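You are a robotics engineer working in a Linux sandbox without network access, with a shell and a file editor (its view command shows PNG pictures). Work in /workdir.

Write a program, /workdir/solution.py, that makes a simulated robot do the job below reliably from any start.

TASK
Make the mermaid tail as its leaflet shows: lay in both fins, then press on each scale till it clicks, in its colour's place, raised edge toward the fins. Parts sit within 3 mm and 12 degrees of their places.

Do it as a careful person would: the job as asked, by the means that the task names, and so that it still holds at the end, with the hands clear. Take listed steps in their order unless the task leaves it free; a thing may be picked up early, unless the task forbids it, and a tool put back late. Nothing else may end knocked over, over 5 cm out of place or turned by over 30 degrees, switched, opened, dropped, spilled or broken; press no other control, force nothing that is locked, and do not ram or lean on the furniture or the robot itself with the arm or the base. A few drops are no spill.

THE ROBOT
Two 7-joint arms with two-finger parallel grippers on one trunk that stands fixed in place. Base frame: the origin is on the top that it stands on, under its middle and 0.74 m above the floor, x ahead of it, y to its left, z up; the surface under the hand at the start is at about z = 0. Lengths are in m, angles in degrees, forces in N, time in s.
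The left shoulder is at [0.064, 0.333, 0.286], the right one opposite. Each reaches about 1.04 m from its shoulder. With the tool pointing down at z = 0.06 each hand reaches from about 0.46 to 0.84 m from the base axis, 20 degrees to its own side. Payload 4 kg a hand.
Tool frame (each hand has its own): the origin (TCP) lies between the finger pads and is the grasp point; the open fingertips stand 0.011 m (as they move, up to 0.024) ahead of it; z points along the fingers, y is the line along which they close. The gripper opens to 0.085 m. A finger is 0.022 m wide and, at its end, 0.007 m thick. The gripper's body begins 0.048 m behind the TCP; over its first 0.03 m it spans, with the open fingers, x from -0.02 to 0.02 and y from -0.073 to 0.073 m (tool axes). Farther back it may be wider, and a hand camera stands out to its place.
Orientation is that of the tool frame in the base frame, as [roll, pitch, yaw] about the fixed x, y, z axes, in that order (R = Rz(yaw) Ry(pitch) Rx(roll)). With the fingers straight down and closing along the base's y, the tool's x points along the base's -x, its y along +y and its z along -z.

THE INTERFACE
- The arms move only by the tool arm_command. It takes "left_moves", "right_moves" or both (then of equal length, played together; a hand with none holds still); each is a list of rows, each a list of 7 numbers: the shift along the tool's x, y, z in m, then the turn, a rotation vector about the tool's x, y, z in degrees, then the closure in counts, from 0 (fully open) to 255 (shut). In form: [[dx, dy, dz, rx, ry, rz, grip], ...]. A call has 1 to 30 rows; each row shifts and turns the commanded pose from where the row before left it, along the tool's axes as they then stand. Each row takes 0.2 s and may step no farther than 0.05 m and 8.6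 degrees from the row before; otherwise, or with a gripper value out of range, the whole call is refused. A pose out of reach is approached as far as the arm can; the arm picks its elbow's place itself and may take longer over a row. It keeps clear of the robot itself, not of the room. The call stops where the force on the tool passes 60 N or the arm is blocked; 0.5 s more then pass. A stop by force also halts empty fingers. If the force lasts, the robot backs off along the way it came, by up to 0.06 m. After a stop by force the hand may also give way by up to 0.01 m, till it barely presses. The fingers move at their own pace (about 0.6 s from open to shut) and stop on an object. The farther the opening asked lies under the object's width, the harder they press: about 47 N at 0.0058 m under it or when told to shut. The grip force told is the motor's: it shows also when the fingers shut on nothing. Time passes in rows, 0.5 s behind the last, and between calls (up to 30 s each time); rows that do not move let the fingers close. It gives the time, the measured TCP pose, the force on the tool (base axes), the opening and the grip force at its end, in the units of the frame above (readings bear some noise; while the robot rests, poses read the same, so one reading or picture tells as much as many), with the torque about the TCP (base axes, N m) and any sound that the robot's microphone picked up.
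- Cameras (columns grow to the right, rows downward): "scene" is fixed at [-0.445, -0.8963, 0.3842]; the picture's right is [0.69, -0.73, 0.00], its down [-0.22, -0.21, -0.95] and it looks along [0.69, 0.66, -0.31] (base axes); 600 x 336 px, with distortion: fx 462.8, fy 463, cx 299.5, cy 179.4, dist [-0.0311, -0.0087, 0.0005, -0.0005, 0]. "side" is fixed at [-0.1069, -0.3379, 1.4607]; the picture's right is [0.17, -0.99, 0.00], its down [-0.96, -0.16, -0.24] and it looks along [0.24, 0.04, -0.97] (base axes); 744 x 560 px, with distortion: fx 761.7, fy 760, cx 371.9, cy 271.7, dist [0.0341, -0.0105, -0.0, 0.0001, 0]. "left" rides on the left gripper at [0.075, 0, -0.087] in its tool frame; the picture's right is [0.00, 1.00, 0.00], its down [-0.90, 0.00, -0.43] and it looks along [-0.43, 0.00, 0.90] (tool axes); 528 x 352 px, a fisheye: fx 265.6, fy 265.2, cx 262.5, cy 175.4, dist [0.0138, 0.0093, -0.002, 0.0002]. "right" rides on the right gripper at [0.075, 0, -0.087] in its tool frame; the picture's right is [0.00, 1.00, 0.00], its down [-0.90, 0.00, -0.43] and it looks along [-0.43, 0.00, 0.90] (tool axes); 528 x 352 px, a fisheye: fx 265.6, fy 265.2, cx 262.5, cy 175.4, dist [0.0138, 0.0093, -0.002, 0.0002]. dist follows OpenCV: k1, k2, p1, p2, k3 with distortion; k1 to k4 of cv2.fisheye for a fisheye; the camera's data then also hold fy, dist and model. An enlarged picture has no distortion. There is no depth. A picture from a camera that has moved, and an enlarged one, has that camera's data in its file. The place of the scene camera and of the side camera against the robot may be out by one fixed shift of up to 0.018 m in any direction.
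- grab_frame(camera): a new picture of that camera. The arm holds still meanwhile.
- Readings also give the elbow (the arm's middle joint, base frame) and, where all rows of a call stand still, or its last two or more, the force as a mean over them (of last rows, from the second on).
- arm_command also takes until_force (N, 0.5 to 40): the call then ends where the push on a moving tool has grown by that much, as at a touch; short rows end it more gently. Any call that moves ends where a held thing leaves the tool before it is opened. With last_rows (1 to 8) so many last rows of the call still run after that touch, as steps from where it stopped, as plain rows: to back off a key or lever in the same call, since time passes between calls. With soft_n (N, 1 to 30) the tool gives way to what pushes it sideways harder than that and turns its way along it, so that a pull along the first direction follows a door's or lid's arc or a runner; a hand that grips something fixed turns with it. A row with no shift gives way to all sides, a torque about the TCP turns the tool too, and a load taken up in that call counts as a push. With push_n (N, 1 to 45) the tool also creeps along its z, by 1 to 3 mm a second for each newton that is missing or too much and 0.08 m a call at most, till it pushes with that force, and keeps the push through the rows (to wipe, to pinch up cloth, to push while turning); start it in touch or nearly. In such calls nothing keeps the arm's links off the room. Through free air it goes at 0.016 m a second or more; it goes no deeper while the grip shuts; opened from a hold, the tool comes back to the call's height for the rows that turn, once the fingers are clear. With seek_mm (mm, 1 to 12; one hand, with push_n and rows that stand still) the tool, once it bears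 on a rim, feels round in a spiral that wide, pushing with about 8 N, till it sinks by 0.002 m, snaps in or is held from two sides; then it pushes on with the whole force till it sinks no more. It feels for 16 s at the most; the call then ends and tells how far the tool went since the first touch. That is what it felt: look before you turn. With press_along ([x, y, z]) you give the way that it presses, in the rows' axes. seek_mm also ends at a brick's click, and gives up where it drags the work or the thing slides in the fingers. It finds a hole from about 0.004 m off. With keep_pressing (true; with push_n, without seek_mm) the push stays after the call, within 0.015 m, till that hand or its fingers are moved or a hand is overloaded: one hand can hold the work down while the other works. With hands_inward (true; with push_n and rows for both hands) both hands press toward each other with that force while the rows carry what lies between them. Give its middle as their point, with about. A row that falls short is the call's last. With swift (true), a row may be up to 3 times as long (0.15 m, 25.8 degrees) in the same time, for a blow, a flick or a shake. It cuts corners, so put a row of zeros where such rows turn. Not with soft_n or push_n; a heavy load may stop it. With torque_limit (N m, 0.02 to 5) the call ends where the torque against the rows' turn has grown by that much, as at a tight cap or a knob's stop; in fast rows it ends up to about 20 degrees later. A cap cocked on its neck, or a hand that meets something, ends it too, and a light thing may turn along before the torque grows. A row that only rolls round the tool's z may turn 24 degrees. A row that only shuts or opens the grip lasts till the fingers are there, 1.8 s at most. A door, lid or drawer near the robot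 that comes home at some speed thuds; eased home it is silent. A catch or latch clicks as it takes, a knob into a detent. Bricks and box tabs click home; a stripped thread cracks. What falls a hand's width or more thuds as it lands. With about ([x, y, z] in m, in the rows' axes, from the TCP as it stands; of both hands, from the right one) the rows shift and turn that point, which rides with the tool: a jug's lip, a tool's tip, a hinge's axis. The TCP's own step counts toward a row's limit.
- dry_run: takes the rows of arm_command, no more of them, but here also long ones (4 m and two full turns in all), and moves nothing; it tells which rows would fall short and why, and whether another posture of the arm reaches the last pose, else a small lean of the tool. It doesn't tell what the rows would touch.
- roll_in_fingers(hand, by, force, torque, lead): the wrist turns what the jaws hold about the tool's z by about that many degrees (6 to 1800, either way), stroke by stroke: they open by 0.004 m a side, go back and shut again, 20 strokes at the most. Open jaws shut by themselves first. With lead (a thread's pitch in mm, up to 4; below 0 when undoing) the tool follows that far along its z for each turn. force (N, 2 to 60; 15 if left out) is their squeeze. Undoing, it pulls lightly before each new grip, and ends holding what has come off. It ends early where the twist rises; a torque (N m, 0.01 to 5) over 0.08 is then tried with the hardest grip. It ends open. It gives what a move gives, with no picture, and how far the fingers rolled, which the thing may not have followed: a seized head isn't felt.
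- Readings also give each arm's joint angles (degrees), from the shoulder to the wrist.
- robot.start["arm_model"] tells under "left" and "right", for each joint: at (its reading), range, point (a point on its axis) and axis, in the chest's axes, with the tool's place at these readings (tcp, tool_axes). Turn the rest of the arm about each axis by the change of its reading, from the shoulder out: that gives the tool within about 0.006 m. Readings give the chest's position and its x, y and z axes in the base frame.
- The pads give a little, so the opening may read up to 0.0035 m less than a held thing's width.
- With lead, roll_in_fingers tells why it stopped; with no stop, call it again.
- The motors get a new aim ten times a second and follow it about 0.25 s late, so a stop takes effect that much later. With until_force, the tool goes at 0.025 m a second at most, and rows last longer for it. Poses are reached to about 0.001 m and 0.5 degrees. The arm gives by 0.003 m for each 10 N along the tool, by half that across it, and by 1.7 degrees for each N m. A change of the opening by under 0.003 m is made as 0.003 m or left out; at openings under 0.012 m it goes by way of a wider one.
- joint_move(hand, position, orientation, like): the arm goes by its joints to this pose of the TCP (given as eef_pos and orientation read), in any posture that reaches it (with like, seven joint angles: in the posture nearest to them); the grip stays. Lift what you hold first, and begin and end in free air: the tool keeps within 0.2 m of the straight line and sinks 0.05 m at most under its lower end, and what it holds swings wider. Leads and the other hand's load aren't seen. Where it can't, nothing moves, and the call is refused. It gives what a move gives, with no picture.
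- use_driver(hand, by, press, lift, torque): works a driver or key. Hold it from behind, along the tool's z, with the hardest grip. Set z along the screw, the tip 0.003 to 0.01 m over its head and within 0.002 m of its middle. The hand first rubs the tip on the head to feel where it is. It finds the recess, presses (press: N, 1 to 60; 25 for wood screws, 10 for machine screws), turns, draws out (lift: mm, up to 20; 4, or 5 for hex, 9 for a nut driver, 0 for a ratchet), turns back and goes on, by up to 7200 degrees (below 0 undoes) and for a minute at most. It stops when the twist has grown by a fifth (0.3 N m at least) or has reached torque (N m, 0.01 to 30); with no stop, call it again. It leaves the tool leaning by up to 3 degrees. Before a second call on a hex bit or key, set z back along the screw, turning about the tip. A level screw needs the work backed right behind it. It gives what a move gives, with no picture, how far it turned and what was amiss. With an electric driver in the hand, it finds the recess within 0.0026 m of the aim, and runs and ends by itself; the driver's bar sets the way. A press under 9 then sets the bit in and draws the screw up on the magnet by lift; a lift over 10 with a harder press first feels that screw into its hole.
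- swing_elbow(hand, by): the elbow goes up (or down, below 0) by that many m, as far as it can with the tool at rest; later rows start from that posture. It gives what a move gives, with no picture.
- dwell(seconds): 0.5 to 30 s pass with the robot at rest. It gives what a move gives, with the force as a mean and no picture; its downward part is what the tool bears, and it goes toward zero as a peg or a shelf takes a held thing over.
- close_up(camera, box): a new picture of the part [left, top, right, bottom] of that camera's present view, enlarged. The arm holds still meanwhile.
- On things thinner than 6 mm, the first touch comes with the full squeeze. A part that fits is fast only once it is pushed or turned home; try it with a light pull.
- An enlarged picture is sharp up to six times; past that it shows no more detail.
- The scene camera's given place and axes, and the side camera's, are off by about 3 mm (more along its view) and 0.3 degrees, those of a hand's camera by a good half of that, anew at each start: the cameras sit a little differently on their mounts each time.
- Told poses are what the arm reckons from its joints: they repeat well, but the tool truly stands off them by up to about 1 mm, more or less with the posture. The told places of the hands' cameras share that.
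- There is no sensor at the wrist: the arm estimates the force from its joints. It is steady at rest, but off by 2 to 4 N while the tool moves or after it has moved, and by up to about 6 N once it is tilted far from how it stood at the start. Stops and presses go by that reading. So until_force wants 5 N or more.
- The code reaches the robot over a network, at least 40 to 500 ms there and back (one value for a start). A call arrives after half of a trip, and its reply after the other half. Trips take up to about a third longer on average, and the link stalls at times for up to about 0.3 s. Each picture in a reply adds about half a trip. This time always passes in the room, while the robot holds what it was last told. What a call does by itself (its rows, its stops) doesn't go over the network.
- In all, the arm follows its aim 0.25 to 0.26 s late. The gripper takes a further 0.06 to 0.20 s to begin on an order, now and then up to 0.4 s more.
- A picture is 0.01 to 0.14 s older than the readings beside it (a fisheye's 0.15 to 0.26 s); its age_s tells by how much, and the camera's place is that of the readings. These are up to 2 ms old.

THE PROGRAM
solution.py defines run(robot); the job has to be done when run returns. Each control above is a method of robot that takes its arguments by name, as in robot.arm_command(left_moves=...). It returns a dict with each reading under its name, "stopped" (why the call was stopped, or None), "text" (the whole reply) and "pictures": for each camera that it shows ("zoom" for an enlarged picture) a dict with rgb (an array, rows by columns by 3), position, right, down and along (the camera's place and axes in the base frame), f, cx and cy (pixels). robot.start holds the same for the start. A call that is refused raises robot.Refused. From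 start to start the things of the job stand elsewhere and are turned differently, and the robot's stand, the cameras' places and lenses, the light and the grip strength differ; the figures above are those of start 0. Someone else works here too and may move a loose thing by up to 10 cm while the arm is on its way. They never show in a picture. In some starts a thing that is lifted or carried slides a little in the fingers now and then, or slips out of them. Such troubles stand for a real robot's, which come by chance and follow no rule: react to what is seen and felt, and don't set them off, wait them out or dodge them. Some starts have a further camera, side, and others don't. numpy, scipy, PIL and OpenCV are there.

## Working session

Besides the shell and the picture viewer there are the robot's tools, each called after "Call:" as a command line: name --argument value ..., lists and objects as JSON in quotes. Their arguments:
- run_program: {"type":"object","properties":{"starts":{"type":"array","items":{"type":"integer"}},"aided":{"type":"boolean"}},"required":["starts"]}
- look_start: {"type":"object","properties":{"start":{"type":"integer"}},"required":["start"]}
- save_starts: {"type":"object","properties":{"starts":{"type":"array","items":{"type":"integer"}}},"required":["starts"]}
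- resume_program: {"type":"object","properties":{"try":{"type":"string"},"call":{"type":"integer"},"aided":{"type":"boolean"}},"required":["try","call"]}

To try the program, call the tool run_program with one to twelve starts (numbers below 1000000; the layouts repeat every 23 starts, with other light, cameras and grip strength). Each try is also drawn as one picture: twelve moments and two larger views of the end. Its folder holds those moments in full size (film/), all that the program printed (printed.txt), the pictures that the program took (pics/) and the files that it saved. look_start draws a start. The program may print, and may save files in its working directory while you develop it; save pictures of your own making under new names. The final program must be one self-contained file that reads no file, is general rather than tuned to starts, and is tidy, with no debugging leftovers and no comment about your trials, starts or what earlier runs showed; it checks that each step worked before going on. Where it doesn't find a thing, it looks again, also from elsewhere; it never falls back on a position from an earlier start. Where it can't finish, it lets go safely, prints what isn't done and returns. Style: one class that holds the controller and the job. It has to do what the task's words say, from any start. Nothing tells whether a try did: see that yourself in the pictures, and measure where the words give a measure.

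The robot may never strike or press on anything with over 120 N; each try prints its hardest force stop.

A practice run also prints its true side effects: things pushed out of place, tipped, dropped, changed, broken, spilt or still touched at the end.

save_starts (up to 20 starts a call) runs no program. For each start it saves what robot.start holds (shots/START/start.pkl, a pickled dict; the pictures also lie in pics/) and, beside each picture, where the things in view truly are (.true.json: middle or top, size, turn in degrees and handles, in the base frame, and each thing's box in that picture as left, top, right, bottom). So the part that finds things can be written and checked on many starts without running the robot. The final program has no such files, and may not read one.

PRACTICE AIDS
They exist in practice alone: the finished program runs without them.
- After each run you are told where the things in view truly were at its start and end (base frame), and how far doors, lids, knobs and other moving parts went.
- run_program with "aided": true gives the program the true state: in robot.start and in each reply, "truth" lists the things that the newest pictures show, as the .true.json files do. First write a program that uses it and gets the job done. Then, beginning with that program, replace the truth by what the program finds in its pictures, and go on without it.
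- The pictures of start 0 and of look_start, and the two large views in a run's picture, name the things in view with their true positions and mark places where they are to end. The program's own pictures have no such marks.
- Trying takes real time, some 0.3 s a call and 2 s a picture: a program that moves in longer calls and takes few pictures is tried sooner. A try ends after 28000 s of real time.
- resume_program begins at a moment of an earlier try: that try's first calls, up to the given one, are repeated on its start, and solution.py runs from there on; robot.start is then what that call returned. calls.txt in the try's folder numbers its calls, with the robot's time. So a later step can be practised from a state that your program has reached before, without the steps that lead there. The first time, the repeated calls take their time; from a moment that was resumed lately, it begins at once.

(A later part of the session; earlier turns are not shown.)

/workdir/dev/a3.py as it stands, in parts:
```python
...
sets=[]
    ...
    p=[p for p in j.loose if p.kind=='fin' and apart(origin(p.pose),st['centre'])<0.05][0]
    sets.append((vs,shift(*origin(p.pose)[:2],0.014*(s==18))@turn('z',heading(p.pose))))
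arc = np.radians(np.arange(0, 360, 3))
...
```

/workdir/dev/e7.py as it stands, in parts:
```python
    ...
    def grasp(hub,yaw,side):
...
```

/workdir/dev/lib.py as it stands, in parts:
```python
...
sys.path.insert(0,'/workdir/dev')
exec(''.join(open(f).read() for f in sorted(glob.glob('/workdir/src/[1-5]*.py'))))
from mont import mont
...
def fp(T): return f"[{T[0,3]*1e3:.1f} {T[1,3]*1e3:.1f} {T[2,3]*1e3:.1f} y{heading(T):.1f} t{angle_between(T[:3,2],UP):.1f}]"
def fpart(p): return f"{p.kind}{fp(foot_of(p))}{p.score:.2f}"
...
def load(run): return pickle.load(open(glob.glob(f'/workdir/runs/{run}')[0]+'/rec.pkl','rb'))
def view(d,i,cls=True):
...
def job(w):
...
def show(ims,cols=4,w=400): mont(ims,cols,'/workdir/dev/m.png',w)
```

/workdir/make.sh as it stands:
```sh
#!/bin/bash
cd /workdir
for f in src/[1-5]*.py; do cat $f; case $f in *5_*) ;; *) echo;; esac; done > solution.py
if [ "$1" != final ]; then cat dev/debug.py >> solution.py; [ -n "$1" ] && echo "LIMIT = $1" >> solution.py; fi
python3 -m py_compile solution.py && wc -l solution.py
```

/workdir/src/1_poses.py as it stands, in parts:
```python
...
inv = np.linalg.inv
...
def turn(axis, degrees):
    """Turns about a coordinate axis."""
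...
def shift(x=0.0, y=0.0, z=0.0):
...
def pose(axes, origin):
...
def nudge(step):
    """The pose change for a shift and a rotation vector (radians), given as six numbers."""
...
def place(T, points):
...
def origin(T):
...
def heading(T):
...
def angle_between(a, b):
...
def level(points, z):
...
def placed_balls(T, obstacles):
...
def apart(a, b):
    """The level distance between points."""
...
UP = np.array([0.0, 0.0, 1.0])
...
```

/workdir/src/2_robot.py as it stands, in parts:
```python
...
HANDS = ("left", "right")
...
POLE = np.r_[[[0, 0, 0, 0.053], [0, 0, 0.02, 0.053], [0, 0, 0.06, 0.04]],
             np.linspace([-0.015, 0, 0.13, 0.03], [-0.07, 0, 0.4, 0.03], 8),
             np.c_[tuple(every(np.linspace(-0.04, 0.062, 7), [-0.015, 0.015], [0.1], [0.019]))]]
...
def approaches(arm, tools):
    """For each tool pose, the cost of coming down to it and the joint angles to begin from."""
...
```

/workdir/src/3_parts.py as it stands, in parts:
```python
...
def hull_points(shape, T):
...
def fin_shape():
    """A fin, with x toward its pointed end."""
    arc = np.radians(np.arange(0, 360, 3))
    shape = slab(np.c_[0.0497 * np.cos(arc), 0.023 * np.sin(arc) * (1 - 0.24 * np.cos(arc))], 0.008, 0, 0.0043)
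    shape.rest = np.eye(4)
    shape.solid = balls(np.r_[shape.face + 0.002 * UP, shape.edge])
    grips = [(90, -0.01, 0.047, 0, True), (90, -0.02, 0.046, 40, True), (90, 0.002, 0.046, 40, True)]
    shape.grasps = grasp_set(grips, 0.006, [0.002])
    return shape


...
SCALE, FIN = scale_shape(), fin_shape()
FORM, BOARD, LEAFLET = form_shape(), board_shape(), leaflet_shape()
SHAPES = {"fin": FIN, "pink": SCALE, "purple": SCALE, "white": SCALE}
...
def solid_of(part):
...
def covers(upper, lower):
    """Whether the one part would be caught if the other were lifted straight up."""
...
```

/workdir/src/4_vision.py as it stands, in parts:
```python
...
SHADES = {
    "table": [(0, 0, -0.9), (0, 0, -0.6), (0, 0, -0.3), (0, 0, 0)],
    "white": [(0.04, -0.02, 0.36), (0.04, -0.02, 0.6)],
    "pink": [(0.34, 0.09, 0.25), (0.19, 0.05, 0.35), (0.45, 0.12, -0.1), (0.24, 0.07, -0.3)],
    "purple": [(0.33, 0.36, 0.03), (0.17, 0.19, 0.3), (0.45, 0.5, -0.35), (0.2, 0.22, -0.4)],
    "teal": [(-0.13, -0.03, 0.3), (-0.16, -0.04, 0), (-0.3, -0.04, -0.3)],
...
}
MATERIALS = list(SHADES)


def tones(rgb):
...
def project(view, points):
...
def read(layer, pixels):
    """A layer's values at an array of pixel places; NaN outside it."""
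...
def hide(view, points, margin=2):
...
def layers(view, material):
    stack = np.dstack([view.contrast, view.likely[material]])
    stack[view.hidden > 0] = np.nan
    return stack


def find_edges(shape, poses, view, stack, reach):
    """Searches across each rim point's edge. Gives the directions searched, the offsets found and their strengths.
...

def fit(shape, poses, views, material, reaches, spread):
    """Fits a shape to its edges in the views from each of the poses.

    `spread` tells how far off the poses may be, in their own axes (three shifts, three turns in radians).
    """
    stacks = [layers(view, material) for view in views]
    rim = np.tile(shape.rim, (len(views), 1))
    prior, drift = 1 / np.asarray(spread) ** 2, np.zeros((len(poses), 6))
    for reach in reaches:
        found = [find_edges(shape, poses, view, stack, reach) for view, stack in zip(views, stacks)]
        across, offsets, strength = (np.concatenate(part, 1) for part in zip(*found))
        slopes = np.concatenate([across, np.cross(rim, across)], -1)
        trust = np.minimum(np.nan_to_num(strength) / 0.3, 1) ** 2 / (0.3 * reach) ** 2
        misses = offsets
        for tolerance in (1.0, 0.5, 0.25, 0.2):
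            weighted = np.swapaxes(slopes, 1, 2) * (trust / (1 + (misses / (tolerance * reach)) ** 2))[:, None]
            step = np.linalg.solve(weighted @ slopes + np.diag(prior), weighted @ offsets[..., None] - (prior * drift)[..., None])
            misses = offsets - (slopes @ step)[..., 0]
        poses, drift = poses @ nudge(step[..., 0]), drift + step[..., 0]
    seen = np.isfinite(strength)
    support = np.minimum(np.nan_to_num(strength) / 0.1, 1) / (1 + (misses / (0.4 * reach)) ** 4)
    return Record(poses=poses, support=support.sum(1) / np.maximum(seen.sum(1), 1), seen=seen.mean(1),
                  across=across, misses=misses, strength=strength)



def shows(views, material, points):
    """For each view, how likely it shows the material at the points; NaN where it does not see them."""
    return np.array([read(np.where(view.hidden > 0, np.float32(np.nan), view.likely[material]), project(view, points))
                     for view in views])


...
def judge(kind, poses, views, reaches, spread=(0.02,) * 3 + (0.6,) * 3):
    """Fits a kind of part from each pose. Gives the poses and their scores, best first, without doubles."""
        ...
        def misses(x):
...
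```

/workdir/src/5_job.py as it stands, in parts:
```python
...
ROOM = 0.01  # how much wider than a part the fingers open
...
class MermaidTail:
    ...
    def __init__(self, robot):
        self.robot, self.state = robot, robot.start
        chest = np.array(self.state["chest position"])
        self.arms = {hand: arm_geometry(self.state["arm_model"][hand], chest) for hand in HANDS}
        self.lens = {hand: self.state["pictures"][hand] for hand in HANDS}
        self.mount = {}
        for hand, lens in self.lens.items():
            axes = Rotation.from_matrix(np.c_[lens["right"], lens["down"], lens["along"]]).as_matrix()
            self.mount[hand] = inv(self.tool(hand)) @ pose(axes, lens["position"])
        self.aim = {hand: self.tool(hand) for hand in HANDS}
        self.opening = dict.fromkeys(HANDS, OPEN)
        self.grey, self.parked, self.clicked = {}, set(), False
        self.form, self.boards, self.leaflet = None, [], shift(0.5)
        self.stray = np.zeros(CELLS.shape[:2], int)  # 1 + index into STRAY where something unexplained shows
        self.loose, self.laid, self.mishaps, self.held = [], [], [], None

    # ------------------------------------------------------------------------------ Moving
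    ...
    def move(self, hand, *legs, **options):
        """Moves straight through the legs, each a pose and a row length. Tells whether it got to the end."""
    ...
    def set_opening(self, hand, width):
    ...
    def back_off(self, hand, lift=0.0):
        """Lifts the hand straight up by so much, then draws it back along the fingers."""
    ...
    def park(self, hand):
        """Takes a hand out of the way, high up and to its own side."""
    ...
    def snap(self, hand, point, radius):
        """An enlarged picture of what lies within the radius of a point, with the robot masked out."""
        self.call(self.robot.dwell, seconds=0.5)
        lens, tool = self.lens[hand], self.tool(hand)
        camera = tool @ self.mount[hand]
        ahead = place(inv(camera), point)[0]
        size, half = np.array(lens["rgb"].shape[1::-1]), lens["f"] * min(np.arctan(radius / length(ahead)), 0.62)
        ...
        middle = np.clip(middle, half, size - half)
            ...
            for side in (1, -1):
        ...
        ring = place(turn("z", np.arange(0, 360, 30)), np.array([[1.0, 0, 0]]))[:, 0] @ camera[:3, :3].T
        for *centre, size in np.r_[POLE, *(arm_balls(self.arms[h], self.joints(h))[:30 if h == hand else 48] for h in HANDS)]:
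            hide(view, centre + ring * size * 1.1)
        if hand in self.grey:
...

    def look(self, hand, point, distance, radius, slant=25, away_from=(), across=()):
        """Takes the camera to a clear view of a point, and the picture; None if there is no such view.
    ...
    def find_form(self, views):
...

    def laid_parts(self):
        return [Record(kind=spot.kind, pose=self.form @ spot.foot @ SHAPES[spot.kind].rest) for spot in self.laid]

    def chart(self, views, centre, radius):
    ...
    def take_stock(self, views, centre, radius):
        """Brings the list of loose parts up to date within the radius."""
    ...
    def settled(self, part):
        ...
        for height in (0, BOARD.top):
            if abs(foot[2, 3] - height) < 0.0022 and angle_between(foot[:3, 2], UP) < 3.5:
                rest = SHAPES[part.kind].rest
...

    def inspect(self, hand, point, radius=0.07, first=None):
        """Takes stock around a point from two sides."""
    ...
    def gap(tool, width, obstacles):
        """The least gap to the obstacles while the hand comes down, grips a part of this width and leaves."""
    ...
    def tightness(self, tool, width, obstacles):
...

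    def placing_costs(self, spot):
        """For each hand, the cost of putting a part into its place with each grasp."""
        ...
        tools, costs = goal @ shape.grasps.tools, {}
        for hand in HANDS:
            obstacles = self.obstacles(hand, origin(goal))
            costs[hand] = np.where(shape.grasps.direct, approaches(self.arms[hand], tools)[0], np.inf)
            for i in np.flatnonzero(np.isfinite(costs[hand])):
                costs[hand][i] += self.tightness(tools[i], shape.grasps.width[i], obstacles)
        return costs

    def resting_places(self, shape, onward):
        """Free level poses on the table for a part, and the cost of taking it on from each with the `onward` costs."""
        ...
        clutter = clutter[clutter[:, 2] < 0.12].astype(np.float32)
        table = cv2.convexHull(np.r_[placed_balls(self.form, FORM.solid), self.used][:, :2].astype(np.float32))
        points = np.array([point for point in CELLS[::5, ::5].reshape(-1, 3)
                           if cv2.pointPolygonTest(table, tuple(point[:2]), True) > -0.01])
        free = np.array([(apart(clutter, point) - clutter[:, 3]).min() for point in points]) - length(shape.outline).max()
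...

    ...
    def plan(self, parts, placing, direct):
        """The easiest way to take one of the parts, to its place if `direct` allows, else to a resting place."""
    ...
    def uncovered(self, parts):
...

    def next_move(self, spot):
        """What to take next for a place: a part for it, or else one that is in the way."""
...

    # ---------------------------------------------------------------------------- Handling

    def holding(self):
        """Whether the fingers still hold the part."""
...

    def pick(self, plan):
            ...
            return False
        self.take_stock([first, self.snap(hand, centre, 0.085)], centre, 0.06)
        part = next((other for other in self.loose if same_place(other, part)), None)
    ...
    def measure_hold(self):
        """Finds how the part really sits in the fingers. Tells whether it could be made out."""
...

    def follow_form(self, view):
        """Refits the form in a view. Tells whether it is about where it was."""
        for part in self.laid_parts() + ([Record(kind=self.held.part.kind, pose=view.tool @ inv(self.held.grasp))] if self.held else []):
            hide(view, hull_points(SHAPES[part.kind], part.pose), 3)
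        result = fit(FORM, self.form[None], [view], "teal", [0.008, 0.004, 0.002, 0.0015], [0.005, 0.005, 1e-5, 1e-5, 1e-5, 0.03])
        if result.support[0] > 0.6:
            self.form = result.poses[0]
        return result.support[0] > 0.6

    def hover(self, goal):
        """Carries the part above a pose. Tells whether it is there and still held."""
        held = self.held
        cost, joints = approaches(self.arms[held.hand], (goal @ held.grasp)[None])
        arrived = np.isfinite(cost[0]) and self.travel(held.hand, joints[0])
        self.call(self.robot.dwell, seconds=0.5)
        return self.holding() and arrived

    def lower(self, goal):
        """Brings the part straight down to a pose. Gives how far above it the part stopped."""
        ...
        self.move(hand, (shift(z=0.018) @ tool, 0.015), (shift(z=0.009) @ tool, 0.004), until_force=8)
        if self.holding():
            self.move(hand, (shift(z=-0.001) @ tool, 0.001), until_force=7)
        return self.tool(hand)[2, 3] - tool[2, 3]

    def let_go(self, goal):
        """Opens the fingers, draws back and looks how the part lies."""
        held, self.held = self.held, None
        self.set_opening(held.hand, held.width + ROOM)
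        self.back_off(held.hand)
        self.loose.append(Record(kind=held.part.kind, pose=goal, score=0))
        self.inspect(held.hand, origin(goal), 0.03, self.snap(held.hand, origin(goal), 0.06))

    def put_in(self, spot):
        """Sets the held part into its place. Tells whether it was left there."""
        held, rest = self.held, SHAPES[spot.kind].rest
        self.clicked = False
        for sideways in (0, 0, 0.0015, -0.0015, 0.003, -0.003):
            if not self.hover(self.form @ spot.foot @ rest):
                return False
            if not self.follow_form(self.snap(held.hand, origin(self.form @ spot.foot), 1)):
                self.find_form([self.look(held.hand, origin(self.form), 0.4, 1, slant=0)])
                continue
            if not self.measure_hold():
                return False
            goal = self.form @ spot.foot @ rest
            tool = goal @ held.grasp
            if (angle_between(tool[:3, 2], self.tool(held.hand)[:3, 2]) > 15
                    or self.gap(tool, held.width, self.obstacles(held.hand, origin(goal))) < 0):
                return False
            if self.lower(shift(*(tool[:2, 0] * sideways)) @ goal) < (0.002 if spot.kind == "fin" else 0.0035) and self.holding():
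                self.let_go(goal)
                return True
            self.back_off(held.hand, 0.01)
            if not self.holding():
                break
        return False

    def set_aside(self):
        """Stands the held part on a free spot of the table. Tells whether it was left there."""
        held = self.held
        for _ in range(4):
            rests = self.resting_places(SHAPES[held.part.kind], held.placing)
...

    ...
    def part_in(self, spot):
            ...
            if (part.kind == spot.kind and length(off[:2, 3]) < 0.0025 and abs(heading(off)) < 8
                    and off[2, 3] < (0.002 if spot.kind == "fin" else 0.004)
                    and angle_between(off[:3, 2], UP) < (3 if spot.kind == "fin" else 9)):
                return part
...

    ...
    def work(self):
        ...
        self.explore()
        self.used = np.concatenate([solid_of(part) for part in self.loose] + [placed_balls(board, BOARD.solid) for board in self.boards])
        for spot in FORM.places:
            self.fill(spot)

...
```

```bash
cd /workdir/dev && sed -i 's/    sets.append((vs,shift/    sets.append(([view(d,i) for i in st["ids"]],shift/; s/for top,bot in .*/for top,bot in ((8,0),(9,0),(9,2),(9,4),(9.5,4),(9,6),(9,9),(9.5,9.5)):/' a3.py && python3 a3.py
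```

```text
8 0
[[-0.39  1.73  1.02  2.4   2.22  2.12  0.99  1.24  2.54  2.28  1.8   1.14  1.21  1.87  1.34  1.25  1.6 ]
 [ 5.47  1.34  0.64  0.42  1.3   1.21  0.68  0.27  0.9   1.51  1.68  1.2   0.83  2.02  1.34  1.81  0.69]
 [ 0.64  0.86  0.82  0.95  0.98  0.97  0.72  0.89  0.94  0.98  0.97  0.78  0.83  0.97  0.89  0.8   0.92]
 [ 0.62  0.71  0.75  0.69  0.72  0.72  0.67  0.8   0.68  0.72  0.75  0.7   0.74  0.76  0.72  0.73  0.74]]
9 0
[[-1.4   0.75  0.02  1.5   1.36  1.24 -0.03  0.25  1.64  1.37  0.89  0.13  0.22  0.99  0.43  0.34  0.85]
 [ 5.98  1.1   0.81  1.18  0.11  0.18  0.63  0.37  1.77  0.24  0.6   1.14  0.92  0.81  0.84  0.95  1.02]
 [ 0.62  0.87  0.84  0.96  0.99  0.98  0.73  0.9   0.94  0.99  0.99  0.8   0.86  0.99  0.93  0.82  0.94]
 [ 0.62  0.8   0.84  0.79  0.85  0.86  0.72  0.9   0.76  0.83  0.91  0.79  0.85  0.89  0.9   0.81  0.88]]
9 2
[[-1.44  0.73  0.02  1.34  1.1   1.04  0.01  0.23  1.45  1.19  0.74  0.14  0.2   0.79  0.27  0.17  0.46]
 [ 5.18  1.33  0.55  0.45  2.34  2.24  0.63  0.22  0.34  2.5   2.75  0.93  0.7   3.18  1.75  2.69  1.69]
 [ 0.63  0.84  0.8   0.94  0.96  0.95  0.7   0.87  0.93  0.96  0.94  0.76  0.82  0.95  0.84  0.77  0.9 ]
 [ 0.6   0.78  0.8   0.79  0.84  0.85  0.69  0.87  0.77  0.84  0.89  0.76  0.81  0.88  0.82  0.79  0.87]]
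9 4
[[-1.5   0.73  0.02  1.29  0.99  0.96  0.08  0.23  1.35  1.01  0.62  0.19  0.19  0.7   0.31  0.25  0.6 ]
 [ 4.79  1.    0.93  1.64  3.78  3.51  1.44  0.29  1.27  4.    4.04  1.13  0.63  3.96  1.57  2.44  1.16]
 [ 0.62  0.81  0.77  0.89  0.87  0.87  0.7   0.83  0.89  0.87  0.85  0.74  0.78  0.85  0.71  0.7   0.85]
 [ 0.6   0.74  0.77  0.75  0.78  0.78  0.68  0.83  0.75  0.77  0.81  0.73  0.77  0.79  0.69  0.71  0.8 ]]
9.5 4
[[-1.97  0.23 -0.48  0.75  0.52  0.47 -0.45 -0.27  0.84  0.53  0.16 -0.32 -0.31  0.22 -0.25 -0.31  0.03]
 [ 4.79  0.98  0.52  1.51  3.42  3.34  0.68  0.25  1.11  3.85  3.83  1.24  0.56  3.92  1.84  2.83  1.63]
 [ 0.63  0.81  0.77  0.9   0.9   0.89  0.69  0.84  0.9   0.89  0.87  0.75  0.79  0.87  0.75  0.72  0.86]
 [ 0.56  0.8   0.77  0.85  0.88  0.87  0.7   0.83  0.84  0.87  0.87  0.74  0.79  0.87  0.72  0.74  0.85]]
9 6
[[-1.49  0.78  0.04  1.29  0.98  0.85  0.12  0.24  1.34  1.    0.59  0.2   0.2   0.7   0.52  0.4   0.65]
 [ 4.77  2.69  3.12  2.63  4.02  4.5   0.95  1.79  2.45  4.16  4.43  1.26  1.79  3.92  1.36  1.28  2.07]
 [ 0.6   0.83  0.81  0.83  0.81  0.8   0.7   0.83  0.83  0.8   0.79  0.74  0.79  0.77  0.73  0.7   0.87]
 [ 0.59  0.69  0.78  0.68  0.68  0.68  0.69  0.79  0.67  0.68  0.74  0.72  0.75  0.71  0.78  0.68  0.76]]
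9 9
[[-1.42  0.85  0.12  1.26  1.02  0.88  0.21  0.27  1.37  1.06  0.75  0.23  0.21  0.78  0.52  0.37  0.54]
 [ 4.91  3.76  4.95  2.34  3.3   3.81  4.06  3.6   2.06  3.75  2.25  4.74  2.81  2.73  1.33  1.8   2.49]
 [ 0.57  0.84  0.83  0.83  0.8   0.77  0.72  0.86  0.84  0.78  0.82  0.81  0.8   0.79  0.69  0.68  0.84]
 [ 0.58  0.72  0.77  0.67  0.73  0.74  0.7   0.82  0.65  0.72  0.78  0.74  0.79  0.75  0.76  0.67  0.76]]
9.5 9.5
[[-1.92  0.35 -0.38  0.78  0.52  0.38 -0.29 -0.23  0.87  0.56  0.25 -0.26 -0.29  0.29  0.02 -0.14  0.04]
 [ 4.91  3.76  4.99  2.12  3.35  3.85  4.08  3.62  2.07  3.76  2.21  4.73  2.82  2.7   1.31  1.79  2.48]
 [ 0.57  0.84  0.83  0.84  0.8   0.77  0.72  0.86  0.84  0.78  0.82  0.81  0.8   0.79  0.68  0.67  0.84]
 [ 0.57  0.78  0.76  0.75  0.82  0.82  0.71  0.8   0.73  0.81  0.85  0.74  0.79  0.82  0.76  0.69  0.81]]
```

```bash
cd /workdir/dev && sed -i 's/np.cos(arc))\], 0.008, 0, 0.0043)/np.cos(arc))], 0.0095, 0, 0.0043)/' ../src/3_parts.py && cat > a4.py <<'E'
from lib import *
d=load('015_start0')
ims=[]
for s in (18,30,27):
    st=d['stock'][s]; vs=[view(d,i) for i in st['ids']]
    j=job(st['world']); j.take_stock(vs,st['centre'],st['radius'])
    p=[p for p in j.loose if p.kind=='fin' and apart(origin(p.pose),st['centre'])<0.05][0]
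    T=shift(*origin(p.pose)[:2],0.014*(s==18))@turn('z',heading(p.pose))
    vs=[view(d,i) for i in st['ids']]
    r=fit(FIN,T[None],vs,'pink',[0.003,0.002,0.002,0.0015],[0.003,0.003,1e-6,1e-6,1e-6,0.05]); T=r.poses[0]
    print(fpart(p),fp(T),r.support)
    n=len(FIN.rim)
    for k,v in enumerate(vs):
        K=2; im=cv2.resize(v.rgb[:,:,::-1],None,fx=K,fy=K,interpolation=cv2.INTER_CUBIC)
        for z,col in ((FIN.top,(0,255,0)),(0,(255,100,0))):
            for q in project(v,place(T,level(FIN.rim,z))): cv2.circle(im,tuple(((q+.5)*K-.5).astype(int)),1,col,-1)
        for q,sg in zip(project(v,place(T,FIN.rim+r.across[0][k*n:(k+1)*n]*r.misses[0][k*n:(k+1)*n,None])),r.strength[0][k*n:(k+1)*n]): cv2.circle(im,tuple(((q+.5)*K-.5).astype(int)),3,(0,0,255) if sg>0.1 else (0,255,255),1)
        c=project(v,origin(T)[None])[0]*K; rr=int(0.058*v.f/v.distance*K)
        ims.append(cv2.getRectSubPix(im,(2*rr,2*rr),tuple(map(float,c))))
show(ims,3,660)
E
python3 a4.py
```

```text
fin[356.2 -310.5 11.0 y-48.1 t6.6]0.68 [355.0 -310.2 14.0 y-47.9 t0.0] [0.61]
fin[460.1 -240.8 0.0 y-60.2 t0.0]0.74 [459.9 -240.7 -0.0 y-60.4 t0.0] [0.72]
fin[458.0 -234.8 0.0 y-147.9 t0.0]0.99 [458.1 -235.0 0.0 y-147.7 t0.0] [0.93]
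```

View /workdir/dev/m.png

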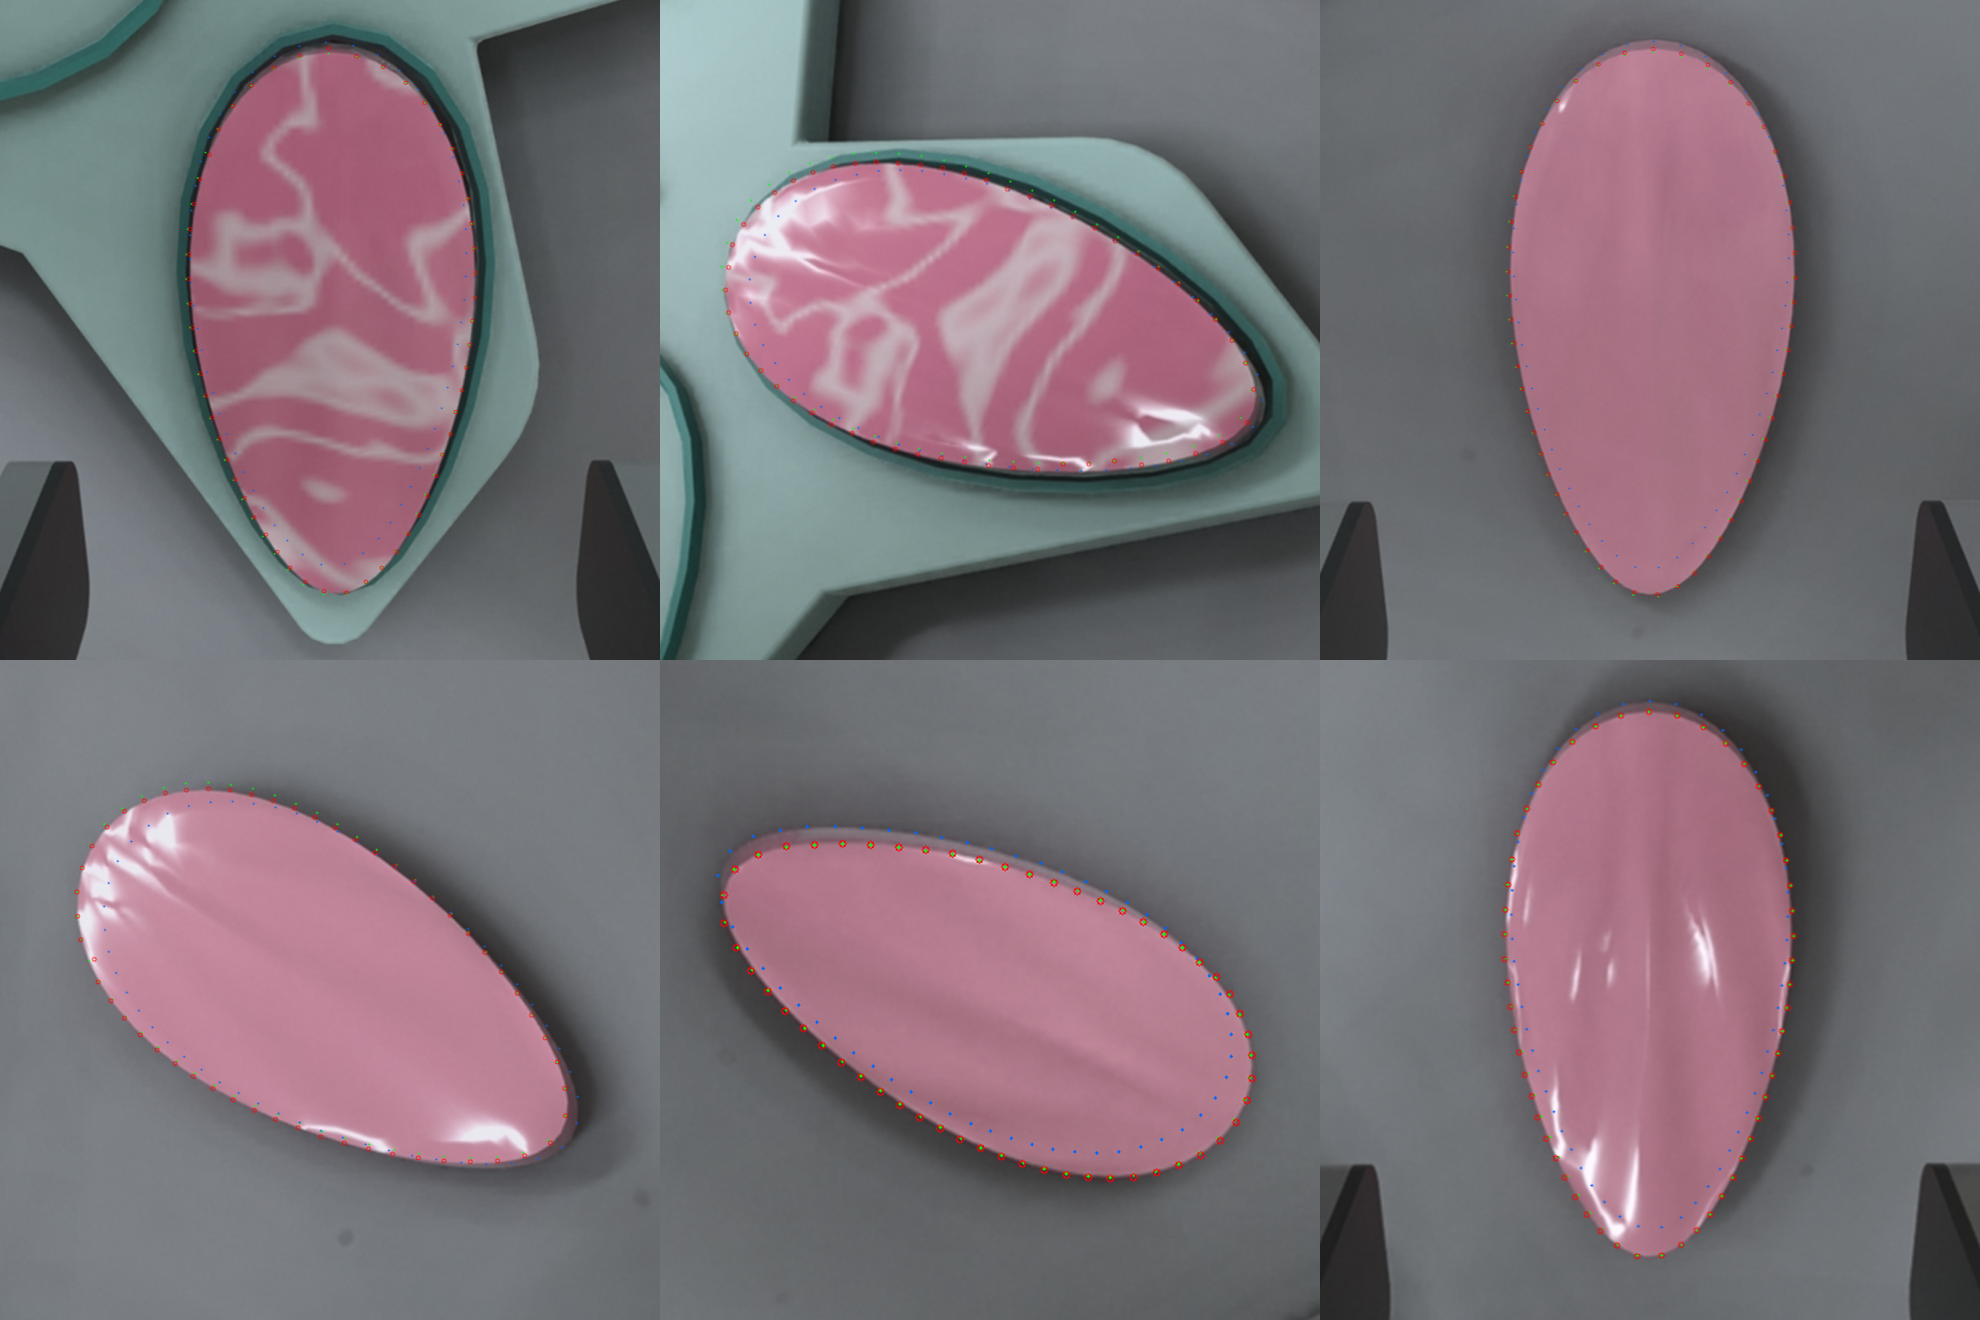

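```bash
cd /workdir && python3 - <<'E'
import re
def sub(f,a,b,n=1):
    s=open(f).read(); assert s.count(a)>=1,(f,a); open(f,'w').write(s.replace(a,b) if n==0 else s.replace(a,b,n))
sub('src/3_parts.py','0.0095, 0, 0.0043)','0.0088, 0, 0.0043)')
V='src/4_vision.py'
sub(V,'(0.45, 0.5, -0.35), (0.2, 0.22, -0.4)]','(0.45, 0.5, -0.35), (0.58, 0.68, -0.55), (0.2, 0.22, -0.4)]')
sub(V,'''    stack = np.dstack([view.contrast, view.likely[material]])
''','''    """The view's contrasts and how likely it shows the material or a highlight on it."""
    stack = np.dstack([view.contrast, view.likely[material] + view.likely["white"] * (material in ("pink", "purple"))])
''')
s=open(V).read()
a=s.index('def fit('); b=s.index('def shows(')
s=s[:a]+'''def fit(shape, poses, views, material, reaches, spread):
    """Fits a shape to its edges in the views from each of the poses.

    `spread` tells how far off the poses may be, in their own axes (three shifts, three turns in radians).
    The result holds for the first view; the arm's errors may shift the others sideways against it.
    """
    stacks, count = [layers(view, material) for view in views], len(views)
    sideways = np.array([view.camera[:3, :2] for view in views])
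    prior = 1 / np.r_[spread, [1e-6] * 2, [VIEW_ERROR] * 2 * (count - 1)] ** 2
    drift = np.zeros((len(poses), len(prior)))
    for reach in reaches:
        shifts = np.einsum("vik,pvk->vip", sideways, drift[:, 6:].reshape(-1, count, 2))
        found = [find_edges(shape, shift(*by) @ poses, view, stack, reach) for by, view, stack in zip(shifts, views, stacks)]
        across, offsets, strength = (np.concatenate(part, 1) for part in zip(*found))
        by_view = (across @ np.swapaxes(poses[:, :3, :3], 1, 2)).reshape(len(poses), count, -1, 3) @ sideways
        by_view = (by_view[:, :, :, None] * np.eye(count)[:, None, :, None]).reshape(len(poses), -1, 2 * count)
        slopes = np.concatenate([across, np.cross(np.tile(shape.rim, (count, 1)), across), by_view], -1)
        trust = np.minimum(np.nan_to_num(strength) / 0.3, 1) ** 2 / (0.3 * reach) ** 2
        misses = offsets
        for tolerance in (1.0, 0.5, 0.25, 0.2):
            weighted = np.swapaxes(slopes, 1, 2) * (trust / (1 + (misses / (tolerance * reach)) ** 2))[:, None]
            step = np.linalg.solve(weighted @ slopes + np.diag(prior), weighted @ offsets[..., None] - (prior * drift)[..., None])
            misses = offsets - (slopes @ step)[..., 0]
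        poses, drift = poses @ nudge(step[:, :6, 0]), drift + step[..., 0]
    seen = np.isfinite(strength)
    support = np.minimum(np.nan_to_num(strength) / 0.1, 1) / (1 + (misses / (0.4 * reach)) ** 4)
    return Record(poses=poses, support=support.sum(1) / np.maximum(seen.sum(1), 1), seen=seen.mean(1),
                  across=across, misses=misses, strength=strength)


'''+s[b:]
s=s.replace('MATERIALS = list(SHADES)\n','MATERIALS = list(SHADES)\nVIEW_ERROR = 0.0003\n')
open(V,'w').write(s)
E
cd dev && cat > a3.py <<'E'
import lib
from lib import *
d=load('015_start0')
sets=[]
for s in [18]+list(range(21,46,2))+[1,15,17,0,3,4,5,6,7,8,9,10,12,13,14,20]:
    st=d['stock'][s]; vs=[view(d,i) for i in st['ids']]
    j=job(st['world']); j.take_stock(vs,st['centre'],st['radius'])
    p=min(j.loose,key=lambda p:apart(origin(p.pose),st['centre']))
    sets.append(([view(d,i) for i in st["ids"]],p))
for ve in (1e-6,0.0001,0.0002,0.0003,0.0005,0.001):
    lib.VIEW_ERROR=ve
    out=[]
    for vs,p in sets:
        P,S=judge(p.kind,p.pose[None],vs,[0.005,0.004,0.003,0.002])
        P,S=judge(p.kind,P,vs,[0.002,0.0015]); F=P[0]@inv(SHAPES[p.kind].rest)
        out.append([(F[2,3]*1e3+6)%12-6,angle_between(F[:3,2],UP),S[0]])
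    o=np.array(out); print(ve,'ring',o[0],'fins',o[1:17].mean(0),o[1:17].std(0),'scales',o[17:].mean(0),o[17:].std(0),'max tilt',o[1:,1].max(),'min score',o[:,2].min())
E
python3 a3.py
```

```text
1e-06 ring [0.97 6.5  0.61] fins [0.96 0.85 0.91] [0.52 0.49 0.08] scales [-0.02  0.9   0.92] [0.83 0.73 0.05] max tilt 3.0228354696438773 min score 0.610418454941422
0.0001 ring [1.21 2.92 0.74] fins [1.03 0.69 0.93] [0.47 0.42 0.06] scales [-0.    0.86  0.93] [0.83 0.73 0.05] max tilt 3.0441949814572995 min score 0.7430984558896301
0.0002 ring [1.46 0.24 0.94] fins [1.17 0.59 0.96] [0.41 0.37 0.03] scales [0.04 0.8  0.95] [0.85 0.75 0.04] max tilt 3.0927488096410483 min score 0.864199062110363
0.0003 ring [1.63 1.26 0.94] fins [1.33 0.61 0.98] [0.34 0.37 0.02] scales [0.1  0.8  0.96] [0.9  0.76 0.03] max tilt 3.1758940053147966 min score 0.8889132907856094
0.0005 ring [1.85 1.62 0.96] fins [1.64 0.75 0.99] [0.23 0.43 0.01] scales [0.25 0.78 0.98] [1.09 0.8  0.02] max tilt 3.354615253798996 min score 0.9346056205990193
0.001 ring [2.08 1.52 0.97] fins [1.99 1.03 0.99] [0.16 0.5  0.01] scales [0.56 0.81 0.99] [1.61 0.88 0.01] max tilt 3.7038725035619797 min score 0.9492600198887129
```

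```bash
cd /workdir && cat > dev/ed.py <<'E'
def sub(f,a,b):
    f='/workdir/src/'+{1:'1_poses',2:'2_robot',3:'3_parts',4:'4_vision',5:'5_job'}[f]+'.py' if isinstance(f,int) else f
    s=open(f).read(); assert s.count(a)==1,(f,s.count(a),a); open(f,'w').write(s.replace(a,b))
def between(f,a,b,new):
    f='/workdir/src/'+{1:'1_poses',2:'2_robot',3:'3_parts',4:'4_vision',5:'5_job'}[f]+'.py' if isinstance(f,int) else f
    s=open(f).read(); assert s.count(a)==1,(f,s.count(a),a); i=s.index(a); j=s.index(b,i+1); open(f,'w').write(s[:i]+new+s[j:])
E
cd dev && python3 - <<'E'
from ed import *
sub(3,'0.0088, 0, 0.0043)','0.009, 0, 0.0043)')
sub(5,'< 0.0022 and angle_between(foot[:3, 2], UP) < 3.5','< 0.003 and angle_between(foot[:3, 2], UP) < 4.5')
sub(5,"self.loose, self.laid, self.mishaps, self.held = [], [], [], None","self.loose, self.laid, self.mishaps, self.held = [], [], [], None\n        self.table = None  # the outline of the area in which things were found to lie")
sub(5,"""        for *centre, size in np.r_[POLE""","""        for *centre, reach in np.r_[POLE""")
sub(5,"centre + ring * size * 1.1","centre + ring * reach * 1.1")
sub(5,"""        table = cv2.convexHull(np.r_[placed_balls(self.form, FORM.solid), self.used][:, :2].astype(np.float32))
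""","")
sub(5,"cv2.pointPolygonTest(table,","cv2.pointPolygonTest(self.table,")
sub(5,"""        self.used = np.concatenate([solid_of(part) for part in self.loose] + [placed_balls(board, BOARD.solid) for board in self.boards])
""","""        things = [placed_balls(self.form, FORM.solid), *(placed_balls(board, BOARD.solid) for board in self.boards), *map(solid_of, self.loose)]
        self.table = cv2.convexHull(np.concatenate(things)[:, :2].astype(np.float32))
""")
sub(5,'''    def laid_parts(self):
        return [Record(kind=spot.kind, pose=self.form @ spot.foot @ SHAPES[spot.kind].rest) for spot in self.laid]
''','''    def goal(self, spot):
        """The pose of a part that is in its place."""
        return self.form @ spot.foot @ SHAPES[spot.kind].rest

    def laid_parts(self):
        return [Record(kind=spot.kind, pose=self.goal(spot)) for spot in self.laid]
''')
between(5,'    def placing_costs(','    def resting_places(','''    def placing_costs(self, spot, without=None):
        """For each hand, the cost of putting a part into its place with each grasp."""
        grasps, goal = SHAPES[spot.kind].grasps, self.goal(spot)
        tools, costs = goal @ grasps.tools, {}
        for hand in HANDS:
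            obstacles = self.obstacles(hand, origin(goal), without)
            costs[hand] = np.where(grasps.direct, approaches(self.arms[hand], tools)[0], np.inf)
            for i in np.flatnonzero(np.isfinite(costs[hand])):
                costs[hand][i] += self.tightness(tools[i], grasps.width[i], obstacles)
        return costs

''')
between(5,'    def next_move(','    # ---------------------------------------------------------------------------- Handling','''    def around(self, point):
        """The loose parts near enough to a point to hinder the fingers there, nearest first."""
        gaps = [apart(solid_of(part), point).min() for part in self.loose]
        return [self.loose[i] for i in np.argsort(gaps) if gaps[i] < 0.05]

    def next_move(self, spot):
        """What to take next for a place: a part for it, or else one that is in the way."""
        goal = self.goal(spot)
        wanted = [part for part in self.loose if part.kind == spot.kind]
        hindering = [part for part in self.loose if covers(Record(kind=spot.kind, pose=shift(z=0.05) @ goal), part)]
        if len(hindering) == 1 and hindering[0].kind == spot.kind:
            if plan := self.plan(hindering, self.placing_costs(spot, hindering[0]), True):
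                return plan
        if not hindering:
            placing = self.placing_costs(spot)
            if plan := self.plan(self.uncovered(wanted), placing, True):
                return plan
            if not np.isfinite(list(placing.values())).any():
                hindering = self.around(origin(goal))
        covering = [other for other in self.loose if any(covers(other, part) for part in hindering or wanted)]
        nearby = [other for part in hindering or wanted for other in self.around(origin(part.pose)) if other is not part]
        for other in self.uncovered(hindering + covering + nearby) + hindering + covering:
            any_grasp = np.where(SHAPES[other.kind].grasps.direct, 0, np.inf)
            if plan := self.plan([other], dict.fromkeys(HANDS, any_grasp), False):
                return plan
        return None

''')
sub(5,'''        self.take_stock([first, self.snap(hand, centre, 0.085)], centre, 0.06)''','''        self.take_stock([self.snap(hand, centre, 0.085), first], centre, 0.06)''')
between(5,'    def follow_form(','    def hover(','''    def follow_form(self, view):
        """Refits the form in a view; where it has been moved far, looks for it. Tells whether the view showed it."""
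        view = Record(**{**vars(view), "hidden": view.hidden.copy()})
        held = [Record(kind=self.held.part.kind, pose=view.tool @ inv(self.held.grasp))] if self.held else []
        for part in self.laid_parts() + self.loose + held:
            hide(view, hull_points(SHAPES[part.kind], part.pose), 3)
        result = fit(FORM, self.form[None], [view], "teal", [0.008, 0.004, 0.002, 0.0015], [0.005, 0.005, 1e-5, 1e-5, 1e-5, 0.03])
        if result.support[0] > 0.6:
            self.form = result.poses[0]
            return True
        if overview := self.look(view.hand, origin(self.form), 0.42, 1, slant=0):
            self.find_form([overview])
        return False

''')
between(5,'    def let_go(','    def set_aside(','''    def let_go(self, goal):
        """Opens the fingers, draws back and looks how the part lies."""
        held, self.held = self.held, None
        self.set_opening(held.hand, held.width + ROOM)
        self.back_off(held.hand)
        self.loose.append(Record(kind=held.part.kind, pose=goal, score=0))
        on_form = apart(placed_balls(self.form, FORM.solid), origin(goal)).min() < 0.01
        view = self.snap(held.hand, origin(goal), 1 if on_form else 0.07)
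        if on_form:
            self.follow_form(view)
        self.inspect(held.hand, origin(goal), 0.04, view)

    def put_in(self, spot):
        """Sets the held part into its place. Tells whether it was left there."""
        held = self.held
        self.clicked = False
        for sideways in (0, 0, 0.0015, -0.0015, 0.003, -0.003):
            if not self.hover(self.goal(spot)):
                return False
            if not self.follow_form(self.snap(held.hand, origin(self.goal(spot)), 1)):
                continue
            if not self.measure_hold():
                return False
            goal = self.goal(spot)
            tool = goal @ held.grasp
            if (angle_between(tool[:3, 2], self.tool(held.hand)[:3, 2]) > 15
                    or self.gap(tool, held.width, self.obstacles(held.hand, origin(goal))) < 0):
                return False
            if self.lower(shift(*(tool[:2, 0] * sideways)) @ goal) < (0.002 if spot.kind == "fin" else 0.0035) and self.holding():
                self.let_go(goal)
                return True
            self.back_off(held.hand, 0.01)
            if not self.holding():
                break
        return False

''')
sub(5,'''off[2, 3] < (0.002 if spot.kind == "fin" else 0.004)
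                    and angle_between(off[:3, 2], UP) < (3 if spot.kind == "fin" else 9)):''','''off[2, 3] < (0.003 if spot.kind == "fin" else 0.0045)
                    and angle_between(off[:3, 2], UP) < (4 if spot.kind == "fin" else 9)):''')
sub(5,'''        for hand in HANDS:
            self.park(hand)


def run''','''        if self.holding():
            hand = self.held.hand
            self.move(hand, (shift(z=-self.aim[hand][2, 3]) @ self.aim[hand], 0.005), until_force=7)
            self.set_opening(hand, self.held.width + ROOM)
            self.back_off(hand)
        for hand in HANDS:
            self.park(hand)


def run''')
E
cd .. && ./make.sh 6
```

```text
1398 solution.py
```

Call:
run_program --starts '[0,2,3]'

```text
start 0: the program ran to its end; ended at 989 s after 519 calls; force stops 0; side effects: none; picture: runs/016_start0/film.png
truly, at the start (base frame, m): tail form middle [0.305, -0.205, 0.01], turned -90.0 degrees; tail fin middle [0.533, 0.116, 0.005], turned 21.0 degrees; tail fin middle [0.47, -0.252, 0.005], turned 57.0 degrees; purple tail scale middle [0.46, -0.207, 0.011], turned 140.0 degrees; pink tail scale middle [0.208, -0.693, 0.01], turned 170.0 degrees; pink tail scale middle [0.246, 0.167, 0.022], turned -89.0 degrees; purple tail scale middle [0.162, 0.144, 0.01], turned 172.0 degrees; pink tail scale middle [0.275, -0.567, 0.022], turned 159.0 degrees; white tail scale middle [0.141, -0.604, 0.01], turned 99.0 degrees; pink tail scale middle [0.353, -0.686, 0.01], turned 60.0 degrees; purple tail scale middle [0.132, -0.408, 0.01], turned -59.0 degrees; pink tail scale middle [0.403, -0.003, 0.01], turned 106.0 degrees; pink tail scale middle [0.133, 0.053, 0.01], turned -168.0 degrees; purple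 tail scale middle [0.439, -0.609, 0.01], turned 57.0 degrees; white tail scale middle [0.189, -0.535, 0.01], turned 5.0 degrees; pink tail scale middle [0.161, -0.112, 0.01], turned -73.0 degrees
truly, at the end (base frame, m): tail form middle [0.305, -0.205, 0.01], turned -90.0 degrees; tail fin middle [0.355, -0.31, 0.019], turned -48.0 degrees; tail fin middle [0.255, -0.309, 0.019], turned -132.0 degrees; purple tail scale middle [0.484, -0.122, 0.012], turned 101.0 degrees; pink tail scale middle [0.208, -0.693, 0.01], turned 170.0 degrees; pink tail scale middle [0.246, 0.167, 0.022], turned -89.0 degrees; purple tail scale middle [0.162, 0.144, 0.01], turned 172.0 degrees; pink tail scale middle [0.275, -0.567, 0.022], turned 159.0 degrees; white tail scale middle [0.258, -0.176, 0.024], turned -89.0 degrees; pink tail scale middle [0.353, -0.686, 0.01], turned 60.0 degrees; purple tail scale middle [0.132, -0.408, 0.01], turned -59.0 degrees; pink tail scale middle [0.403, -0.003, 0.01], turned 106.0 degrees; pink tail scale middle [0.133, 0.053, 0.01], turned -168.0 degrees; purple tail scale middle [0.459, -0.259, 0.01], turned -60.0 degrees; white tail scale middle [0.189, -0.535, 0.01], turned 5.0 degrees; pink tail scale middle [0.161, -0.112, 0.01], turned -73.0 degrees
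Stopped: limit. Not done: pink scale 2 of row 3, white scale 3 of row 3, purple scale 1 of row 4, pink scale 2 of row 4, pink scale 3 of row 4, purple scale 4 of row 4, pink scale 1 of row 5, white scale 2 of row 5, pink scale 3 of row 5, purple scale 1 of row 6, pink scale 2 of row 6, pink scale 3 of row 6, purple scale 4 of row 6
laid 6 702s real

start 2: the program ran to its end; ended at 785 s after 392 calls; force stops 0; side effects: none; picture: runs/016_start2/film.png
truly, at the start (base frame, m): tail form middle [0.305, -0.105, 0.01], turned -90.0 degrees; tail fin middle [0.48, 0.191, 0.005], turned 69.0 degrees; tail fin middle [0.498, -0.381, 0.005], turned 2.0 degrees; purple tail scale middle [0.278, 0.261, 0.022], turned -11.0 degrees; pink tail scale middle [0.152, -0.428, 0.01], turned -119.0 degrees; pink tail scale middle [0.394, 0.127, 0.022], turned -163.0 degrees; purple tail scale middle [0.217, 0.145, 0.022], turned 147.0 degrees; pink tail scale middle [0.235, -0.574, 0.01], turned -60.0 degrees; white tail scale middle [0.458, -0.443, 0.01], turned -171.0 degrees; pink tail scale middle [0.16, -0.319, 0.01], turned -85.0 degrees; purple tail scale middle [0.372, -0.479, 0.022], turned 121.0 degrees; pink tail scale middle [0.157, 0.301, 0.01], turned -73.0 degrees; pink tail scale middle [0.345, 0.377, 0.01], turned 169.0 degrees; purple tail scale middle [0.482, -0.303, 0.01], turned -110.0 degrees; white tail scale middle [0.456, -0.539, 0.01], turned -140.0 degrees; pink tail scale middle [0.452, -0.008, 0.01], turned 80.0 degrees
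truly, at the end (base frame, m): tail form middle [0.305, -0.105, 0.01], turned -90.0 degrees; tail fin middle [0.255, -0.21, 0.019], turned -132.0 degrees; tail fin middle [0.355, -0.21, 0.019], turned -48.0 degrees; purple tail scale middle [0.278, 0.261, 0.022], turned -11.0 degrees; pink tail scale middle [0.152, -0.428, 0.01], turned -119.0 degrees; pink tail scale middle [0.394, 0.127, 0.022], turned -163.0 degrees; purple tail scale middle [0.217, 0.145, 0.022], turned 147.0 degrees; pink tail scale middle [0.235, -0.574, 0.01], turned -60.0 degrees; white tail scale middle [0.258, -0.076, 0.024], turned -90.0 degrees; pink tail scale middle [0.16, -0.319, 0.01], turned -85.0 degrees; purple tail scale middle [0.372, -0.479, 0.022], turned 121.0 degrees; pink tail scale middle [0.157, 0.301, 0.01], turned -73.0 degrees; pink tail scale middle [0.345, 0.377, 0.01], turned 169.0 degrees; purple tail scale middle [0.305, -0.144, 0.024], turned -91.0 degrees; white tail scale middle [0.456, -0.539, 0.01], turned -140.0 degrees; pink tail scale middle [0.452, -0.008, 0.01], turned 80.0 degrees
Stopped: limit. Not done: pink scale 2 of row 3, white scale 3 of row 3, purple scale 1 of row 4, pink scale 2 of row 4, pink scale 3 of row 4, purple scale 4 of row 4, pink scale 1 of row 5, white scale 2 of row 5, pink scale 3 of row 5, purple scale 1 of row 6, pink scale 2 of row 6, pink scale 3 of row 6, purple scale 4 of row 6
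laid 6 573s real

start 3: the program ran to its end; ended at 917 s after 510 calls; force stops 0; side effects: none; picture: runs/016_start3/film.png
truly, at the start (base frame, m): tail form middle [0.305, -0.006, 0.01], turned -92.0 degrees; tail fin middle [0.483, 0.132, 0.005], turned -103.0 degrees; tail fin middle [0.475, -0.058, 0.005], turned -78.0 degrees; purple tail scale middle [0.323, 0.357, 0.022], turned 55.0 degrees; pink tail scale middle [0.442, -0.348, 0.01], turned 85.0 degrees; pink tail scale middle [0.153, 0.039, 0.01], turned -121.0 degrees; purple tail scale middle [0.143, 0.244, 0.01], turned -90.0 degrees; pink tail scale middle [0.494, -0.226, 0.01], turned 97.0 degrees; white tail scale middle [0.324, -0.23, 0.022], turned -141.0 degrees; pink tail scale middle [0.379, -0.489, 0.01], turned 66.0 degrees; purple tail scale middle [0.167, -0.366, 0.01], turned -169.0 degrees; pink tail scale middle [0.214, 0.277, 0.022], turned 70.0 degrees; pink tail scale middle [0.334, 0.48, 0.01], turned 133.0 degrees; purple tail scale middle [0.318, -0.328, 0.022], turned -150.0 degrees; white tail scale middle [0.166, -0.47, 0.01], turned 69.0 degrees; pink tail scale middle [0.46, 0.021, 0.01], turned 54.0 degrees
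truly, at the end (base frame, m): tail form middle [0.305, -0.006, 0.01], turned -92.0 degrees; tail fin middle [0.351, -0.113, 0.019], turned -50.0 degrees; tail fin middle [0.252, -0.109, 0.019], turned -134.0 degrees; purple tail scale middle [0.304, -0.045, 0.024], turned -91.0 degrees; pink tail scale middle [0.442, -0.348, 0.01], turned 85.0 degrees; pink tail scale middle [0.153, 0.039, 0.01], turned -121.0 degrees; purple tail scale middle [0.143, 0.244, 0.01], turned -90.0 degrees; pink tail scale middle [0.494, -0.226, 0.01], turned 97.0 degrees; white tail scale middle [0.282, -0.01, 0.024], turned -93.0 degrees; pink tail scale middle [0.379, -0.489, 0.01], turned 66.0 degrees; purple tail scale middle [0.167, -0.366, 0.01], turned -169.0 degrees; pink tail scale middle [0.214, 0.277, 0.022], turned 70.0 degrees; pink tail scale middle [0.334, 0.48, 0.01], turned 133.0 degrees; purple tail scale middle [0.318, -0.328, 0.022], turned -150.0 degrees; white tail scale middle [0.259, 0.025, 0.024], turned -92.0 degrees; pink tail scale middle [0.46, 0.021, 0.01], turned 54.0 degrees
Stopped: limit. Not done: pink scale 2 of row 3, white scale 3 of row 3, purple scale 1 of row 4, pink scale 2 of row 4, pink scale 3 of row 4, purple scale 4 of row 4, pink scale 1 of row 5, white scale 2 of row 5, pink scale 3 of row 5, purple scale 1 of row 6, pink scale 2 of row 6, pink scale 3 of row 6, purple scale 4 of row 6
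laid 6 686s real
```

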